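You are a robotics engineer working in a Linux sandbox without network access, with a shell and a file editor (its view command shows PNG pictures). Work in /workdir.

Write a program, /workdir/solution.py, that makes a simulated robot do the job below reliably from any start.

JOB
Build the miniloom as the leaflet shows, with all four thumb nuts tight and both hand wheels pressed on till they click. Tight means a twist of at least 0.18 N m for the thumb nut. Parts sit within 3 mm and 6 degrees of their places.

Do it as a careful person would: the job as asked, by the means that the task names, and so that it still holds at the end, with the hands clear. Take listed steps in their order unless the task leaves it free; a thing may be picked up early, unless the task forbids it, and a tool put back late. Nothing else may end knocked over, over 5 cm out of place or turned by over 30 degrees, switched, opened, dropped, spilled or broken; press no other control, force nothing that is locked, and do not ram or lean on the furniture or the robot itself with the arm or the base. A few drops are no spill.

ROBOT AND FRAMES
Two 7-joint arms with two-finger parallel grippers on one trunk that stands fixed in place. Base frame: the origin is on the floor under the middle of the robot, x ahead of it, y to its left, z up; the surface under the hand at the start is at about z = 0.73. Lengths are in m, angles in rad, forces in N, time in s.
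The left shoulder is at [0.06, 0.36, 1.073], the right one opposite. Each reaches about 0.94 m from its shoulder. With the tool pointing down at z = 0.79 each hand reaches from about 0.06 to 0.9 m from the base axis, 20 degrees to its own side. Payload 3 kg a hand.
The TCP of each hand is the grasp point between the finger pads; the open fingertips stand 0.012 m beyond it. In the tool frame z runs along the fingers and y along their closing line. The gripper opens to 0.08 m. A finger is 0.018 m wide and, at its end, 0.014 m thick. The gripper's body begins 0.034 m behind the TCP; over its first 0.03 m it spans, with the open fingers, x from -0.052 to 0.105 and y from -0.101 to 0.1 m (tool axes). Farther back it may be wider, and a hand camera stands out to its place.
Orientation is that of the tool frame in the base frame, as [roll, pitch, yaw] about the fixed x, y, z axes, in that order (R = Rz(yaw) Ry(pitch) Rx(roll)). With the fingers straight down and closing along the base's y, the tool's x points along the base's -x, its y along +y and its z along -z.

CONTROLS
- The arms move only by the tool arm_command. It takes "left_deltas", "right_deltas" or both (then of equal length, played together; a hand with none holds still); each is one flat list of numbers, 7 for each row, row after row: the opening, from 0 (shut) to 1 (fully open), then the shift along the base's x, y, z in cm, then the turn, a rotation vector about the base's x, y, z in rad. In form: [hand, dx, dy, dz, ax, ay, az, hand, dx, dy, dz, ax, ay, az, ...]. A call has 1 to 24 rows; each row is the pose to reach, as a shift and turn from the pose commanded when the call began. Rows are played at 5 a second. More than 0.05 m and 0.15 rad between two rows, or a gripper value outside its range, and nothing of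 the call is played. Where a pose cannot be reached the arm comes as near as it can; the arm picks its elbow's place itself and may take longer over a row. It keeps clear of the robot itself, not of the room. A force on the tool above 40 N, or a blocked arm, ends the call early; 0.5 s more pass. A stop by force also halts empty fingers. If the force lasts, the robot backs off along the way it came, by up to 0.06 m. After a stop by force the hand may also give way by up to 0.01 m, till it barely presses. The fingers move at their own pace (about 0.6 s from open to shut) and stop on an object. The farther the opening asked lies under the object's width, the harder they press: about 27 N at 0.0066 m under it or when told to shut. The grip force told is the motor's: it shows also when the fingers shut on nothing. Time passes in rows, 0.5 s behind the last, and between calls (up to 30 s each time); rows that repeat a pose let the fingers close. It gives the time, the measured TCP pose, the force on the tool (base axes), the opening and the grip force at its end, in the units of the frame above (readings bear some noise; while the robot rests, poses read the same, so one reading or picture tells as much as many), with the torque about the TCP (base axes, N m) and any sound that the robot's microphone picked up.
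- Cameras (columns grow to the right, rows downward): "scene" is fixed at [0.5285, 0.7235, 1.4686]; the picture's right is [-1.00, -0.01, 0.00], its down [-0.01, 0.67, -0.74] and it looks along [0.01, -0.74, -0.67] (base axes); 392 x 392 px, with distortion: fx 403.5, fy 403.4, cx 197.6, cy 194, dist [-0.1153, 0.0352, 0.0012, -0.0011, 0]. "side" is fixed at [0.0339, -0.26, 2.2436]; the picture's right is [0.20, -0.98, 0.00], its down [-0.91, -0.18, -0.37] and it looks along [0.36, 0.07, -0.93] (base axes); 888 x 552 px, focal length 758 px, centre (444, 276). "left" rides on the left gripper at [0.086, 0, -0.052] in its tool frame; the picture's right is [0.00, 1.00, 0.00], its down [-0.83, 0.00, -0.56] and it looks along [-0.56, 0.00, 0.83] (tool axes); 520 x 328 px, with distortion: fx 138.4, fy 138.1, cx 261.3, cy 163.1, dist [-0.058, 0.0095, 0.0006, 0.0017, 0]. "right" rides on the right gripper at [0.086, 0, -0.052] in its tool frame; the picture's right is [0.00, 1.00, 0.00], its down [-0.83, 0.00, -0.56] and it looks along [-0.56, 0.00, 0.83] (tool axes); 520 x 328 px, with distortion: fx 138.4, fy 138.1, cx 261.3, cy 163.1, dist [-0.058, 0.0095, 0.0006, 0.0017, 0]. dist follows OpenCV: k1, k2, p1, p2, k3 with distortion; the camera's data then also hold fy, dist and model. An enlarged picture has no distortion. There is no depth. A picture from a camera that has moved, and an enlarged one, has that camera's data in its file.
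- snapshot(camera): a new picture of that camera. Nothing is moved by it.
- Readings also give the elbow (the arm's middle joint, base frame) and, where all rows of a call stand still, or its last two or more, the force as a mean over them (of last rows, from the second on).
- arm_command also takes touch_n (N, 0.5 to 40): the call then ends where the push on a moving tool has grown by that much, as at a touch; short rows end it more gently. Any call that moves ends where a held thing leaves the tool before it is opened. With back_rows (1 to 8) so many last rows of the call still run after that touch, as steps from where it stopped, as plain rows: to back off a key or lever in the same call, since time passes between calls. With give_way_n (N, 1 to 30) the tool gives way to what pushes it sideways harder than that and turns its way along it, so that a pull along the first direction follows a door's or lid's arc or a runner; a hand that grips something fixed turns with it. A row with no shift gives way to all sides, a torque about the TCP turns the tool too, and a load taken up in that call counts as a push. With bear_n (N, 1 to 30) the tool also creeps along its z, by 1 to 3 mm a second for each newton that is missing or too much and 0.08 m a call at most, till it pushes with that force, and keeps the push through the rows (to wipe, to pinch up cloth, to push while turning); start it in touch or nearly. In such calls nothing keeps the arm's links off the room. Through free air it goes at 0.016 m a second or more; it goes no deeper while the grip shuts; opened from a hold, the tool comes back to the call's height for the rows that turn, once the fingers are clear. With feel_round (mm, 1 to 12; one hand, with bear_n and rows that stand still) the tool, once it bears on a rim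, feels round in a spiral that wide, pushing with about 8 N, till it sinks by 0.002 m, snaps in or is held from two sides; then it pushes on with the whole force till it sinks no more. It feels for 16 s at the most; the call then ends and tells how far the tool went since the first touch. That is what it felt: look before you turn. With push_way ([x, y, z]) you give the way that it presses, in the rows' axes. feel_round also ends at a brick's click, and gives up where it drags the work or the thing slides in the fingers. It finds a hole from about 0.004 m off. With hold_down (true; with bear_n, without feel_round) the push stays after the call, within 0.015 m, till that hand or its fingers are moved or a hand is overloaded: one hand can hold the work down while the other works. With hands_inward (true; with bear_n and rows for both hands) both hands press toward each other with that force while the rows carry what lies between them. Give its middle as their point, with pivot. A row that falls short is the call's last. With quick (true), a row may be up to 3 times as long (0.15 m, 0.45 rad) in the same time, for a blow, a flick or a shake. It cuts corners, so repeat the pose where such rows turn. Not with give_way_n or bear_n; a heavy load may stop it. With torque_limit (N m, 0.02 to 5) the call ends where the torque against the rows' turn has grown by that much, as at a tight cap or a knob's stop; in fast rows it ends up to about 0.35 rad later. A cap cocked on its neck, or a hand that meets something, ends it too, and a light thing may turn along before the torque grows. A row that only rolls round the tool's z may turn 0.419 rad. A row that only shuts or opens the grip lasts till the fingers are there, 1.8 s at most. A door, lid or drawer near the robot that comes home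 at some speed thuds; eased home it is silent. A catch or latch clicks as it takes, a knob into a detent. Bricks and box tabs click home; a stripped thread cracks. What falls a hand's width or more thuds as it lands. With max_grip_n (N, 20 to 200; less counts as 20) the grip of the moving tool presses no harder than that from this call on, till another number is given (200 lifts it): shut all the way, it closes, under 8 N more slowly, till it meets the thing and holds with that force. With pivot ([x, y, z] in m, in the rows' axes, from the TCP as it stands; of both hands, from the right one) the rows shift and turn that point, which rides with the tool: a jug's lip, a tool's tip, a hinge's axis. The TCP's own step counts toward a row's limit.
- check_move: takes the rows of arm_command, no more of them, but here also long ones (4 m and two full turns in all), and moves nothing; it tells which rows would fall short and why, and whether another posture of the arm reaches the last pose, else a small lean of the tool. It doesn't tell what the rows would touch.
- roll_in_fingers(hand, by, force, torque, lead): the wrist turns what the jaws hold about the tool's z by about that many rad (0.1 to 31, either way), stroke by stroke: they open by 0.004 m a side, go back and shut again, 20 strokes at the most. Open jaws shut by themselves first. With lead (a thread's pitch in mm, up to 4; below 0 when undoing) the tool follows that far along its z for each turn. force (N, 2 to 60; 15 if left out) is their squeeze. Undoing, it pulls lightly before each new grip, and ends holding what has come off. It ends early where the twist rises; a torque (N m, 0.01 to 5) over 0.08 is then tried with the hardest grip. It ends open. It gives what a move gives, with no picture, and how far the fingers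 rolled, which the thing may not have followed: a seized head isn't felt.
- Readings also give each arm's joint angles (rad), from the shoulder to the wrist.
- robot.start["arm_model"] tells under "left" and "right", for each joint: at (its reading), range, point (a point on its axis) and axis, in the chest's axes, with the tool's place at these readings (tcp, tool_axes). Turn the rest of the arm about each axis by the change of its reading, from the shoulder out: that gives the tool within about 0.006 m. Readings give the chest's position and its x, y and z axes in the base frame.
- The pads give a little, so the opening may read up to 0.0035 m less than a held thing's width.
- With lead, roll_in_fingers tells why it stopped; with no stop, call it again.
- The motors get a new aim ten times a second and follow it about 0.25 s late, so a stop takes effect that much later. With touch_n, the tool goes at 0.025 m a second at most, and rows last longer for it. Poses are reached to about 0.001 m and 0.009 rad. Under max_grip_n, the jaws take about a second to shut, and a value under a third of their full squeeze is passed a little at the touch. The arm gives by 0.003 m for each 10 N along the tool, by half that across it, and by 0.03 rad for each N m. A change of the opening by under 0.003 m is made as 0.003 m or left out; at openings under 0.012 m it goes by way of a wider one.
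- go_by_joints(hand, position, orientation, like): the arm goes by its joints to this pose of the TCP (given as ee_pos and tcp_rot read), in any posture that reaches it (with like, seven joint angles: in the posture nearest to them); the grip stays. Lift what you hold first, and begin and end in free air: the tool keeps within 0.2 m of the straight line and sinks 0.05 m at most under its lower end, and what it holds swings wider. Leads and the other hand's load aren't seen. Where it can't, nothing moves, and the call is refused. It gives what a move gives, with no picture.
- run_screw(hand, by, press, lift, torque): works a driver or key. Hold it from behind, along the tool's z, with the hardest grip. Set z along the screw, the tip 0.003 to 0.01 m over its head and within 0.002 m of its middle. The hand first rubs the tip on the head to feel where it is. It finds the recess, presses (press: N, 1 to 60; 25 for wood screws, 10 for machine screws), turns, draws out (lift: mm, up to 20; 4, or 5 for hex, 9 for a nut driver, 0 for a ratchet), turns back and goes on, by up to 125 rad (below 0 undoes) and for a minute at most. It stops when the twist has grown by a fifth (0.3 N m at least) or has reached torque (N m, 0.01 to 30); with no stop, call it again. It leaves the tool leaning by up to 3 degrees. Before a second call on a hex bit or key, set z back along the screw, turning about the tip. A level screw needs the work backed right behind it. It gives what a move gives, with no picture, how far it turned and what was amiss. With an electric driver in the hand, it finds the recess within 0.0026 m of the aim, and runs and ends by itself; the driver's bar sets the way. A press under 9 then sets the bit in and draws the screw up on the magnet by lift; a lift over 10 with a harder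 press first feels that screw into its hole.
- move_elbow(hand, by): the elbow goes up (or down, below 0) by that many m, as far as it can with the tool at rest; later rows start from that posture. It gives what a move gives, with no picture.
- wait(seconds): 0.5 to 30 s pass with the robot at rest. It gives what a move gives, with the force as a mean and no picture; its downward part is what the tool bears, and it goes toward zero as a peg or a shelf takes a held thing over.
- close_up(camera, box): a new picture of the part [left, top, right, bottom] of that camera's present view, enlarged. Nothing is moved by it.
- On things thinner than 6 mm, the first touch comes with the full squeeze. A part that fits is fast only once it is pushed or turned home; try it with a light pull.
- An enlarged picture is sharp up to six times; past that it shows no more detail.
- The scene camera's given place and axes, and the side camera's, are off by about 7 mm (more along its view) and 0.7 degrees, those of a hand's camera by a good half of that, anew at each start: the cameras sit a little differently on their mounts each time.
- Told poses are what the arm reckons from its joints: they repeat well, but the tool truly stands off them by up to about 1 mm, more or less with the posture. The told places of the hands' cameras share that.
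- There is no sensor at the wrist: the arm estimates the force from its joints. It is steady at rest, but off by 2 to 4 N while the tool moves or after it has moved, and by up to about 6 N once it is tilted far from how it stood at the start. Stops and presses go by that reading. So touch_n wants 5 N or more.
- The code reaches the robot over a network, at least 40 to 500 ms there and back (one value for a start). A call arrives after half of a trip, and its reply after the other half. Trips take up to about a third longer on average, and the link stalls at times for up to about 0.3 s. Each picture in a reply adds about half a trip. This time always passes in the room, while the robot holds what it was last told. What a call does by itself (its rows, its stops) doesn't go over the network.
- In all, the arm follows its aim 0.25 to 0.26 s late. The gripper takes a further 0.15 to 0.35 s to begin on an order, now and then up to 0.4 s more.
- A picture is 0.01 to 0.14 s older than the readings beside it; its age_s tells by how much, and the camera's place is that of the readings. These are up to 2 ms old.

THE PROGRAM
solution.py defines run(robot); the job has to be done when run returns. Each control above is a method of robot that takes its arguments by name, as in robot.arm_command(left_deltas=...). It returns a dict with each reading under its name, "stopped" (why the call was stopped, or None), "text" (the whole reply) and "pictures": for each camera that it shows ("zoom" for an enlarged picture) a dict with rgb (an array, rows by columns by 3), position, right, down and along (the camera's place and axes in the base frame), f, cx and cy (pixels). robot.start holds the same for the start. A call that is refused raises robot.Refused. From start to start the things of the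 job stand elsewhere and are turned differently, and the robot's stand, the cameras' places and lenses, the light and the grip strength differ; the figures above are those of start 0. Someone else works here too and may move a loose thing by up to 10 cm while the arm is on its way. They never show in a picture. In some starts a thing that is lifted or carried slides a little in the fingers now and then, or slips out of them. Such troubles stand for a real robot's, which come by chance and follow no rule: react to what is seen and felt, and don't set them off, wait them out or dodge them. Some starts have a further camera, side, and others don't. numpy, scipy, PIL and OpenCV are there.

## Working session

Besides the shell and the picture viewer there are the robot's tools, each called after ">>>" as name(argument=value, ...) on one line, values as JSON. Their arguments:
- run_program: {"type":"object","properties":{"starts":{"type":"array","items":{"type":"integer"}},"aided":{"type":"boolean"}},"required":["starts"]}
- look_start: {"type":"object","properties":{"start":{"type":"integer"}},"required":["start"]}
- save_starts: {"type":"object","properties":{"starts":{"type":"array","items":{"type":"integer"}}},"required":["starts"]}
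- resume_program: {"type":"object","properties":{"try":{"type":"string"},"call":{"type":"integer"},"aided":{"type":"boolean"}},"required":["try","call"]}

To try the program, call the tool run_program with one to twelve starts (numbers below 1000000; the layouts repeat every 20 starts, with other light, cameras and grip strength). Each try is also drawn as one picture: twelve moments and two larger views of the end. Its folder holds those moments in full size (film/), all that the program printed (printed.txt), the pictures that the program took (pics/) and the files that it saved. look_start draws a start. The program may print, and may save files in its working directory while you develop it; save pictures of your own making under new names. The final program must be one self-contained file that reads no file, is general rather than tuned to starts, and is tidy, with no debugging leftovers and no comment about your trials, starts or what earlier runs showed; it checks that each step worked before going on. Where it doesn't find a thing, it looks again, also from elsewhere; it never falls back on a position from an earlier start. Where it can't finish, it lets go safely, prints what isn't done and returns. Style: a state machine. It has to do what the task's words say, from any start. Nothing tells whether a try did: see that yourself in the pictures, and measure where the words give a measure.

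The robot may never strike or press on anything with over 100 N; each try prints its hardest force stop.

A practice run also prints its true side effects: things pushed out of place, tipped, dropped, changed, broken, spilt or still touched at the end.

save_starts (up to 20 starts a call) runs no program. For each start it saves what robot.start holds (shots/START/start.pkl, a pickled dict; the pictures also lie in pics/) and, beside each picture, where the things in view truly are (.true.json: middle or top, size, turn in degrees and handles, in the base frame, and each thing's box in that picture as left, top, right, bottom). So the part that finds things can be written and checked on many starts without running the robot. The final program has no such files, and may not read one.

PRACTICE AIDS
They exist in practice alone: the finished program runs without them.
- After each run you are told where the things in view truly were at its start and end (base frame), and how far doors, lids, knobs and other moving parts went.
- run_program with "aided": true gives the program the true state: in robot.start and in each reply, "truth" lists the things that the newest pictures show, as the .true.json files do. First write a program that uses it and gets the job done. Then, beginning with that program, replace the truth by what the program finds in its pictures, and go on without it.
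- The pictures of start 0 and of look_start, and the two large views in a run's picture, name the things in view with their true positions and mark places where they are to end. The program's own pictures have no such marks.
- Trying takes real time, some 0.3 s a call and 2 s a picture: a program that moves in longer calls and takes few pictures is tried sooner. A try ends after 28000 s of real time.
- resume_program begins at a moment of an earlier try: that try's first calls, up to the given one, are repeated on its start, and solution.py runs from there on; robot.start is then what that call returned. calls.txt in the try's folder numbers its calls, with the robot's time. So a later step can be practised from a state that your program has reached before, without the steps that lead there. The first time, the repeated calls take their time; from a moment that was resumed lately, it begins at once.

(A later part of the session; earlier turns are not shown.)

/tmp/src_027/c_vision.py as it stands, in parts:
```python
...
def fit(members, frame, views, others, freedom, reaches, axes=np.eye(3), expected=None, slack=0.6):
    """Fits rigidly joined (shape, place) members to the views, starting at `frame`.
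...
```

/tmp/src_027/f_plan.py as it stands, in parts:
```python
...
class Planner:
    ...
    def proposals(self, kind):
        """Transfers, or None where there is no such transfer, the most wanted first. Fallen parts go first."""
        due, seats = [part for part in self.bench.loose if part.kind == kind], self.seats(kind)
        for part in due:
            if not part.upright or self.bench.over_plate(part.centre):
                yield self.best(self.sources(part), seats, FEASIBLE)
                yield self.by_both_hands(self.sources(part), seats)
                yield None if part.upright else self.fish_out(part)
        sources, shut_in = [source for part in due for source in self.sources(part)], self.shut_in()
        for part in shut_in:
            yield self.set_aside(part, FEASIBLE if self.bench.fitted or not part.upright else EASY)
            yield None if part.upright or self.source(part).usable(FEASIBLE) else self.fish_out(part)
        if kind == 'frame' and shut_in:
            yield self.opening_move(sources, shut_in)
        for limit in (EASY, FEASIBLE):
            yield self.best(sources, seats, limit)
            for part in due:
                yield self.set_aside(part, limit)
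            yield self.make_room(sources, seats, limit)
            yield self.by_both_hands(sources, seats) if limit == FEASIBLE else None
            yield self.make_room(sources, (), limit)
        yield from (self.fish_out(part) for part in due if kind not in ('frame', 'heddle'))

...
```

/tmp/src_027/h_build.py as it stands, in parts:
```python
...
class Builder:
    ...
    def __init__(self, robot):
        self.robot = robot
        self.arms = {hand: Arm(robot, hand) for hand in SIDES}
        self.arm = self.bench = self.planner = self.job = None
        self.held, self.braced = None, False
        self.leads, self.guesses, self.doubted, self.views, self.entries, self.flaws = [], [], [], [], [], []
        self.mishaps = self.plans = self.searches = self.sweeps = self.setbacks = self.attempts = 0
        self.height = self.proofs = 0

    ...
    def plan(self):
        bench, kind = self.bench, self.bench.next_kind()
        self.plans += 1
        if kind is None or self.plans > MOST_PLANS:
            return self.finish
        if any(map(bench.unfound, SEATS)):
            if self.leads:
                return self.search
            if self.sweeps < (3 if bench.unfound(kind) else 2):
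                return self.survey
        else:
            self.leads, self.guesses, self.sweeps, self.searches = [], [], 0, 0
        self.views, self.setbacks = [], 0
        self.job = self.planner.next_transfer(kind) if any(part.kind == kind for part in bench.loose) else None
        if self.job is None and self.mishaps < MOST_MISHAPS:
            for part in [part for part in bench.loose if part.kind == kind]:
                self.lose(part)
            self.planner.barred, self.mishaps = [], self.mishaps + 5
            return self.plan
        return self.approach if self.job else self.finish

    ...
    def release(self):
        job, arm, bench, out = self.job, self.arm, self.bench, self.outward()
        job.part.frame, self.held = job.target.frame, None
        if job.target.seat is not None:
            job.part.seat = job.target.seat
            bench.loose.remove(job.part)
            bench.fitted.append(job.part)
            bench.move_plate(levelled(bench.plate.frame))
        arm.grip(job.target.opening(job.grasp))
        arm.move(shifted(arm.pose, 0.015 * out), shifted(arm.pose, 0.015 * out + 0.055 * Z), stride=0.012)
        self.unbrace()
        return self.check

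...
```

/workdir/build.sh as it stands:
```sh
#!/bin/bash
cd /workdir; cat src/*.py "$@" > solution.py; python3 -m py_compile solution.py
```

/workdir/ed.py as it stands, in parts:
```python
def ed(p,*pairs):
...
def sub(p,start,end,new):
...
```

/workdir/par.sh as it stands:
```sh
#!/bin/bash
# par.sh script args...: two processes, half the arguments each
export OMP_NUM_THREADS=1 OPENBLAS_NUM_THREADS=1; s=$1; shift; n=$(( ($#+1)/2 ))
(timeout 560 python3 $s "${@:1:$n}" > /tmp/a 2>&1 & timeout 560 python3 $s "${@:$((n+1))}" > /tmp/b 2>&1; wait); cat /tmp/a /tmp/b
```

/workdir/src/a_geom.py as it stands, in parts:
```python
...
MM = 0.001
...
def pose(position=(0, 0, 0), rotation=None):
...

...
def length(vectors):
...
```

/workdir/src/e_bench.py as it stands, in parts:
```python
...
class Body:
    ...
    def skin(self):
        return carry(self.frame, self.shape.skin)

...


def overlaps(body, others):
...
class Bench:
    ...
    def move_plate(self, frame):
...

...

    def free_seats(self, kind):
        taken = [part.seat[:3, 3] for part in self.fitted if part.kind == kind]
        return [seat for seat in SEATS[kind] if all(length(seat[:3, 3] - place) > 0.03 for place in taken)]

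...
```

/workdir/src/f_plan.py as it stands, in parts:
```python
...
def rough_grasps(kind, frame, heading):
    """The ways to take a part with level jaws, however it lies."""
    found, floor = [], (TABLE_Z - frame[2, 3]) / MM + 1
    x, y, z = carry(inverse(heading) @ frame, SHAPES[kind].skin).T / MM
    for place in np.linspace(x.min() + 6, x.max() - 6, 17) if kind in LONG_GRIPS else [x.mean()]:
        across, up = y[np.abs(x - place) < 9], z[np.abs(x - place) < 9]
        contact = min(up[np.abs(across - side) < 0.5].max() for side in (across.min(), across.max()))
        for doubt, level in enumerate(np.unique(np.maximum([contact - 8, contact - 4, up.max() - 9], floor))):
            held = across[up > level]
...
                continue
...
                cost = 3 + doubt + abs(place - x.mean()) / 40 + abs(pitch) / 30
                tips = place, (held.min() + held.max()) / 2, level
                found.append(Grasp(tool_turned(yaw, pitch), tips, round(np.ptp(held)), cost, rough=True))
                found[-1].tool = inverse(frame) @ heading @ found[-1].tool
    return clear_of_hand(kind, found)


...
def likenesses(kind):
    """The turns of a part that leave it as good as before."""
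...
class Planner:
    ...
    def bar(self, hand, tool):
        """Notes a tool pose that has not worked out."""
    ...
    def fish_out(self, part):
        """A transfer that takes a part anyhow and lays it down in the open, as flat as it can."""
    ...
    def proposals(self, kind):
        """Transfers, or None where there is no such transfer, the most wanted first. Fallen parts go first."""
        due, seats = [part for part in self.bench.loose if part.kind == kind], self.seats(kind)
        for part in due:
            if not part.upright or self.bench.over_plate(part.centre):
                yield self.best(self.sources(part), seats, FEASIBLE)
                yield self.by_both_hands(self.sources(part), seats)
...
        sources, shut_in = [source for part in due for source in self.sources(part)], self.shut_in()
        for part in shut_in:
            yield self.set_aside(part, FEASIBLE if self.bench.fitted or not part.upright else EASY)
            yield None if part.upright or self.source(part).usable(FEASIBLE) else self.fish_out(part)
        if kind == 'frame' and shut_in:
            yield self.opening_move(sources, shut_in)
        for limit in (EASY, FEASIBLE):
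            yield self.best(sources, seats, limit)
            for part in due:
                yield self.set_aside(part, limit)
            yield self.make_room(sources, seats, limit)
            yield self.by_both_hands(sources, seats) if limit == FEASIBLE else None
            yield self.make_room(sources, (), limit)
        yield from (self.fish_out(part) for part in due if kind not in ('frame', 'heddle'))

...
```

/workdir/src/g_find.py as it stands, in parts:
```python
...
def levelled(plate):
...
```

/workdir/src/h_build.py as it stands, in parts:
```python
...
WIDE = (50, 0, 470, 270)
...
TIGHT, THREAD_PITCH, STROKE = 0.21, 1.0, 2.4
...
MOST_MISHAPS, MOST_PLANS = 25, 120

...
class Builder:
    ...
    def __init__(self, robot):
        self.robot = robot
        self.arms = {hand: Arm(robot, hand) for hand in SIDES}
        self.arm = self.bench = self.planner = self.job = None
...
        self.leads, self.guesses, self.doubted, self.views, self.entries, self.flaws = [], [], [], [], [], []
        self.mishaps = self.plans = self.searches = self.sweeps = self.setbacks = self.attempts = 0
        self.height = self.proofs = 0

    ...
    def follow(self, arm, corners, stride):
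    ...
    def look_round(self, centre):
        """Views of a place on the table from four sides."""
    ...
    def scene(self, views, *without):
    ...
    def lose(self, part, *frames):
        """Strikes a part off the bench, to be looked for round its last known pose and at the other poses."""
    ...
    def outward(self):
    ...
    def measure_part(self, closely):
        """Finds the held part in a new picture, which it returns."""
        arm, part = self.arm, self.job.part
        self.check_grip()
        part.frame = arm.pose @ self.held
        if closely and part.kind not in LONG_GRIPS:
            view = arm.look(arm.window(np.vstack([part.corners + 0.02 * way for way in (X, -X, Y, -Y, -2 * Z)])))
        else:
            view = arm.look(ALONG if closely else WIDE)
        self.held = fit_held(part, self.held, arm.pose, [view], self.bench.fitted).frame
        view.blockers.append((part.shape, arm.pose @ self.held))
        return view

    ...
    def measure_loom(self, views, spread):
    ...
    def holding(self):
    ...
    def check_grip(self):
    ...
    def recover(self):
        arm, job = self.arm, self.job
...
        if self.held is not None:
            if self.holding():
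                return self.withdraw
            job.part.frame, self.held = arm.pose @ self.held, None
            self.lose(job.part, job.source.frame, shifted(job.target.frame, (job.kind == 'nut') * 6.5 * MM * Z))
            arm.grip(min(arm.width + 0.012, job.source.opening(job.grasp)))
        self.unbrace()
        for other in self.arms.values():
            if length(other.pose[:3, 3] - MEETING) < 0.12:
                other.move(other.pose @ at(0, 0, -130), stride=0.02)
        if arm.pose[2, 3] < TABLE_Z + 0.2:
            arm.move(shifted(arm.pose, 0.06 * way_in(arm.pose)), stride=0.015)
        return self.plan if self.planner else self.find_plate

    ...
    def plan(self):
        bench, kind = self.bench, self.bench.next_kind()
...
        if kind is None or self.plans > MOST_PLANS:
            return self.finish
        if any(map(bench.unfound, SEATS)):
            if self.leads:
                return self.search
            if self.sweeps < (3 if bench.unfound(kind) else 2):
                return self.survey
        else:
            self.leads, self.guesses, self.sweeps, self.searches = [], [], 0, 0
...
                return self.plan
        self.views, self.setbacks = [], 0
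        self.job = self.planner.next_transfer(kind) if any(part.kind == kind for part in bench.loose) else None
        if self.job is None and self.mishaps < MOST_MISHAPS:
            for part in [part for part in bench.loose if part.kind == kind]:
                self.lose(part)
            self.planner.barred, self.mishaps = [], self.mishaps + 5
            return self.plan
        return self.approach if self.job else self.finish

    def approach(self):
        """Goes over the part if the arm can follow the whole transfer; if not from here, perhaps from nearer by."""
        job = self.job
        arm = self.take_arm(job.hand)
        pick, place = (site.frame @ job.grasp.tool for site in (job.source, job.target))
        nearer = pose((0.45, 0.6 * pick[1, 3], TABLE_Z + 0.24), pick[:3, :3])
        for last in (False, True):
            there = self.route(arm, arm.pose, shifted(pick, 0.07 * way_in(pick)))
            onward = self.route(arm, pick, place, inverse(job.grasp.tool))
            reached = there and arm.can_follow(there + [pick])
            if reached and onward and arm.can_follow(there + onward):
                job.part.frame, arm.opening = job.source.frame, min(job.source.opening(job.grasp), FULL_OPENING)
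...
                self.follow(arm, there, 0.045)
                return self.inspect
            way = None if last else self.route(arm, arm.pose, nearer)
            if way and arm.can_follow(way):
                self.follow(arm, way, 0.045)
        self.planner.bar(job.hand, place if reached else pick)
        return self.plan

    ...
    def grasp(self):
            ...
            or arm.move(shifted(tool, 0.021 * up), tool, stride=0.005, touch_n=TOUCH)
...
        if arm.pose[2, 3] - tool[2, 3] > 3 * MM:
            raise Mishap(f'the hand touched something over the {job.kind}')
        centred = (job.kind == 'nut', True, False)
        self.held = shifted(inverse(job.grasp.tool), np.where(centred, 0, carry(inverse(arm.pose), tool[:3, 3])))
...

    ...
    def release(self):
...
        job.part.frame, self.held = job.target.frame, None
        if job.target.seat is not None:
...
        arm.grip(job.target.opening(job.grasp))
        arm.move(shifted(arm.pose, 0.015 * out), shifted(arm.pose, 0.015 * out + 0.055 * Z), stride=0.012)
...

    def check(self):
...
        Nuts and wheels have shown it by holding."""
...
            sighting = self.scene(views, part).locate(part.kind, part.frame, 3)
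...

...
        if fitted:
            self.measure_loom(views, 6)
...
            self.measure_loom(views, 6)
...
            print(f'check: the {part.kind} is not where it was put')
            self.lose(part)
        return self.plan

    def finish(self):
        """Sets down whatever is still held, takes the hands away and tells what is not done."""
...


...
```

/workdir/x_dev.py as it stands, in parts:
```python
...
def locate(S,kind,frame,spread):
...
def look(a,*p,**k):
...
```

```bash
cd /workdir && python3 - <<'E'
from ed import *
ed('src/f_plan.py','''                yield None if part.upright else self.fish_out(part)
''','''                yield self.fish_out(part)
''','''            held = across[up > level]
            for yaw, pitch in itertools.product((0, 180), range(-48, 49, 12)) if len(held) and np.ptp(held) < 70 else ():
''','''            held = across[up > level]
            if not len(held) or not np.ptp(across) - 4 < np.ptp(held) < 70:
                continue
            for yaw, pitch in itertools.product((0, 180), range(-48, 49, 12)):
''')
ed('src/e_bench.py','''    def free_seats(self, kind):
''','''    def seat(self, part, seat):
        part.seat = seat
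        self.loose.remove(part)
        self.fitted.append(part)
        self.move_plate(levelled(self.plate.frame))

    def free_seats(self, kind):
''','''        return carry(self.frame, self.shape.skin)

''','''        return carry(self.frame, self.shape.skin)

    def off(self, frame):
        """How many mm its ends lie from where they would in that pose."""
        ends = self.shape.corners * X
        return length(carry(frame, ends) - carry(self.frame, ends)).max() / MM

''')
ed('src/h_build.py','''            job.part.seat = job.target.seat
            bench.loose.remove(job.part)
            bench.fitted.append(job.part)
            bench.move_plate(levelled(bench.plate.frame))
''','''            self.bench.seat(job.part, job.target.seat)
''','''        job, arm, bench, out = self.job, self.arm, self.bench, self.outward()
        job.part.frame, self.held''','''        job, arm, out = self.job, self.arm, self.outward()
        job.part.frame, self.held''','''        self.views, self.setbacks = [], 0
''','''        for part, seat, twist in itertools.product(bench.loose, bench.free_seats(kind), likenesses(kind)):
            if part.kind == kind not in FASTENED and part.upright and part.off(bench.plate.frame @ seat @ twist) < 2:
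                bench.seat(part, seat @ twist)
                return self.plan
        self.views, self.setbacks = [], 0
''','''        if arm.pose[2, 3] - tool[2, 3] > 3 * MM:
            self.planner.bar(job.hand, tool)
''','''        self.taken_at = tool
        if arm.pose[2, 3] - tool[2, 3] > 3 * MM:
''','''        self.check_grip()
        return self.carry

    def carry(self):
        job = self.job
''','''        self.check_grip()
        return self.carry

    def carry(self):
        job, self.taken_at = self.job, None
''','''        arm, job = self.arm, self.job
        if self.held is not None:
''','''        arm, job = self.arm, self.job
        if self.taken_at is not None:
            self.planner.bar(job.hand, self.taken_at)
        if self.held is not None:
''','''        self.held, self.braced = None, False
''','''        self.held, self.taken_at, self.braced = None, None, False
''','''        self.plans += 1
''','''        self.plans, self.taken_at = self.plans + 1, None
''','''                self.follow(arm, there, 0.045)
                return self.inspect''','''                self.taken_at = pick
                self.follow(arm, there, 0.045)
                return self.inspect''','MOST_MISHAPS, MOST_PLANS',"FASTENED = ('nut', 'wheel')\nMOST_MISHAPS, MOST_PLANS")
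sub('src/h_build.py','    def check(self):','    def finish','''    def check(self):
        """Sees that the part is where it was put, if need be from more sides; with the heddle, the blocks too.
        Nuts and wheels have shown it by holding."""
        def in_place(part):
            sighting = self.scene(views, part).locate(part.kind, part.frame, 3)
            return sighting.fit.quality > 0.62 and part.off(sighting.frame) < 3.5

        job, views = self.job, [self.arm.look(WIDE)]
        fitted, unsure = job.part.seat is not None, [job.part]
        if fitted:
            self.measure_loom(views, 6)
            unsure = [] if job.kind in FASTENED else self.bench.fitted[-3:] if job.kind == 'heddle' else unsure
        unsure = [part for part in unsure if not in_place(part)]
        if fitted and unsure:
            views = self.look_round(job.part.centre)
            self.measure_loom(views, 6)
        for part in [part for part in unsure if not in_place(part)]:
            print(f'check: the {part.kind} is not where it was put')
            self.lose(part)
        return self.plan

''')
E
./build.sh x_dev.py; python3 lint.py; cat tp.sh; sh tp.sh | tail -22 | cut -c1-150; python3 t_why.py 027_start51:93 027_start58:153 2>&1 | grep -e "->" ; grep -B12 "lay_down" runs/027_start5[348]/log.txt | grep "approach ==" | cut -c1-130
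```

```text
undefined set() unused {'persistent_id', '__getattr__', 'persistent_load', 'txt'}
self? set() long [1025, 1038, 1078, 1726, 2104, 2107, 2108, 2109, 2120, 2124, 2131, 2142, 2144, 2154, 2162, 2163, 2164, 2189, 2190] 2191
export OMP_NUM_THREADS=1 OPENBLAS_NUM_THREADS=1; (timeout 500 python3 t_plan.py $(seq 0 9) > /tmp/a 2>&1 &  timeout 500 python3 t_plan.py $(seq 10 19) >/tmp/b 2>&1; wait); cat /tmp/a /tmp/b
0 6s Rfra Rfra Lstr Lbea *Rhed(-25,0)0.7[105, -403] Rbea Rkee Lkee Rrai Rrai Rnut Rnut *Rnut(-0,-15)1.3[-192, 8] Rnut Rwhe Rwhe Lblo Rblo Rhed
1 5s Rfra Lfra Lstr Lbea *Rbea(70,12)3.5[198, -382] Rbea Rkee Lkee Rrai Lrai Lnut Rnut Lnut Rwhe *Rhed(-25,0)0.6[105, -403] *Rblo(0,0)0.5[-102, -282] 
2 5s Rfra Rfra Lstr Rbea *Rhed(-25,0)0.6[105, -403] Rbea Rkee Lkee Rrai Lrai Rnut Rnut *Lnut(-0,-15)1.3[-102, 268] Lnut Rwhe Rwhe Rblo Lblo(15,-30)2.6
3 4s Lfra Rfra Lstr Lbea Rbea Rkee Lkee Lrai Rrai Rnut Rnut *Lnut(-0,-15)2.2[-62, -272] Lnut Rwhe Rwhe(1,60)5.0 Lblo Lblo(-23,45)3.7 Rhed
4 10s Rfra Lfra *Lkee(103,12)6.4[-22, 238] Lstr Lbea *Rhed(-25,0)0.5[-55, -403] Rbea Rkee Lkee Lrai Rrai Lnut *Lnut(0,-30)2.4[158, 268] Lnut *Lblo(7,-
5 4s Rfra Lfra *Lstr(-85,0)3.5[-62, 318] Lstr Lbea *Rhed(-25,0)0.7[105, -403] Rbea Lkee *Rkee(-102,12)4.5[18, -342] Rkee Rrai Lrai(-11,-25)2.6 Lnut Rn
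6 2s Rfra Lfra Lstr Lbea *Rbea(70,12)4.1[148, -322] Rbea Rkee Lkee Rrai Lrai Lnut Rnut Lnut Rwhe Rwhe Rblo Lblo Rhed
7 9s Rfra Lfra Lstr(-65,12)4.1 Lbea *Rhed(-25,0)1.6[-55, -403] Rbea Rkee Lkee Lrai Rrai Lnut Lnut *Lnut(0,-30)2.2[-72, 268] Rnut *Rblo(0,0)0.7[-82, 26
8 8s Rfra Lfra Lstr Lbea *Rbea(-66,-25)4.2[198, -382] Rbea Lkee Rkee Rrai Lrai Lnut Rnut *Rblo(7,-15)2.2[-112, -262] *Rnut(-0,30)2.2[-192, -2] Rnut Rw
9 2s Rfra Lfra Lstr Lbea *Rhed(-25,0)0.6[105, -403] Rbea Lkee Rkee Rrai Lrai Rnut Lnut Lnut Rwhe Rwhe Rblo Lblo Rhed
10 5s Rfra Lfra Lstr Rbea Lbea Lkee Rkee Lrai Rrai(-59,-12)2.7 Lnut Lnut *Rnut(-0,30)2.1[-102, -262] Rnut Rwhe Rwhe Lblo Rblo Rhed
11 9s Rfra Lfra Lstr Lbea *Rbea(-70,-12)3.5[-22, -542] Rbea Lkee Rkee Rrai Lrai(-11,-25)2.6 Lnut *Rnut(0,-30)2.1[-192, 28] Rnut *Lnut(-0,-15)1.4[-112,
12 5s Rfra *Lkee(-90,0)3.8[-2, 218] Rfra Lstr Lbea *Rhed(-25,0)0.6[105, -403] Rbea Rkee Lkee(-90,0)3.7 Lrai Rrai Lnut Rnut Lnut Rwhe Rwhe Rblo Rblo Rh
13 5s Rfra Lfra Lstr Lbea *Rhed(-25,0)0.6[105, -403] Rbea Lkee Rkee Lrai Rrai Rnut Lnut *Lnut(-0,-15)1.3[-112, 268] Lnut Rwhe Rwhe Rblo Lblo(15,-30)2.
14 4s Rfra Lfra Lstr Lbea *Rhed(-25,0)0.5[-55, -403] Rbea(41,12)3.0 Lkee Rkee(54,25)4.6 Rrai Lrai Rnut Rnut Rnut *Lblo(0,0)0.5[-122, 278] Rwhe *Rhed(-
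15 7s Lfra Rfra Lstr Lbea *Rhed(-25,0)0.7[-55, -403] Rbea(41,12)2.7 Lkee Rkee(-59,-12)3.5 Lrai Rrai Lnut Rnut(0,0)2.5 *Lnut(-0,-15)1.8[-62, 268] Lnut 
16 4s Rfra Lfra Lstr Rbea Lbea Lkee Rkee Lrai Rrai Rnut Lnut *Rnut(-0,-15)1.3[-192, 38] Rnut Rwhe Rwhe Lblo Rblo Rhed
17 5s Rfra Lfra Lstr Lbea *Rblo(0,0)0.9[-112, -272] *Rhed(-25,0)0.6[105, -403] *Rbea(-60,0)1.8[-12, -342] Rbea Rkee Lkee(-90,0)3.7 Rrai Lrai(-54,-25)3
18 6s Lfra *Lrai(74,0)4.7[218, 308] Rfra Lstr Lbea *Rhed(-25,0)0.7[105, -403] Rbea Lkee Rkee Rrai Lrai Lnut Lnut *Rnut(-0,-15)1.5[18, -312] Rnut Rwhe 
19 2s Rfra Lfra Lstr Lbea *Rhed(-25,0)0.6[-55, -403] Rbea(41,12)3.1 Lkee Rkee Lrai Rrai Lnut Rnut Lnut Rwhe *Rhed(-25,0)0.6[60, -403] Rwhe Rblo Lblo(1
 -> None 2.2
runs/027_start53/log.txt-577 t1210 r1947 approach == right nut mid -0 pitch -17 cost 5.3 from [54.0, -122.0, -10.0] to [38.0, -272
runs/027_start53/log.txt-898 t1884 r3336 approach == right wheel mid -4 pitch 77 cost 5.7 from [-64.0, -121.0, -2.0] to [-42.0, -2
runs/027_start54/log.txt-942 t1807 r4086 approach == right block mid 1 pitch -3 cost 6.0 from [51.0, -145.0, -7.0] to [38.0, -272.
runs/027_start58/log.txt-151 t286 r320 approach == left stretcher mid -1 pitch -6 cost 6.1 from [29.0, 364.0, -14.0] to [188.0, 27
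runs/027_start58/log.txt-334 t640 r708 approach == right keeper mid 93 pitch 8 cost 9.0 from [-4.0, -132.0, -10.0] to [-2.0, -232.
runs/027_start58/log.txt-414 t804 r908 approach == right rail mid -100 pitch -6 cost 7.4 from [-142.0, -22.0, -1.0] to [18.0, -272
runs/027_start58/log.txt-436 t846 r948 approach == right rail mid -0 pitch 0 cost 3.7 from [15.0, -277.0, -11.0] to [18.0, -272.0,
```

```bash
cd /workdir && ./par.sh t_why.py 027_start53:577 027_start53:898 027_start54:942 027_start58:151 027_start58:334 027_start58:414 027_start58:436 027_start50:479 2>&1 | grep -e "->\|Error"
```

```text
 -> ('right', 'nut', np.float64(5.3), False, False) 2.5
 -> ('right', 'wheel', np.float64(5.7), False, False) 2.0
 -> ('right', 'block', np.float64(6.0), False, False) 1.7
 -> ('left', 'stretcher', np.float64(6.1), False, False) 0.8
 -> ('right', 'keeper', np.float64(9.0), False, False) 1.3
 -> ('right', 'rail', np.float64(7.4), False, False) 1.2
 -> ('right', 'rail', np.float64(3.7), False, False) 0.9
 -> ('right', 'nut', np.float64(7.3), False, False) 3.3
```

```bash
cd /workdir && ./build.sh x_dev.py; df -h /workdir | tail -1; du -sh runs
```

```text
/dev/vda        252G  4.0G   78G   5% /
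2.5G	runs
```

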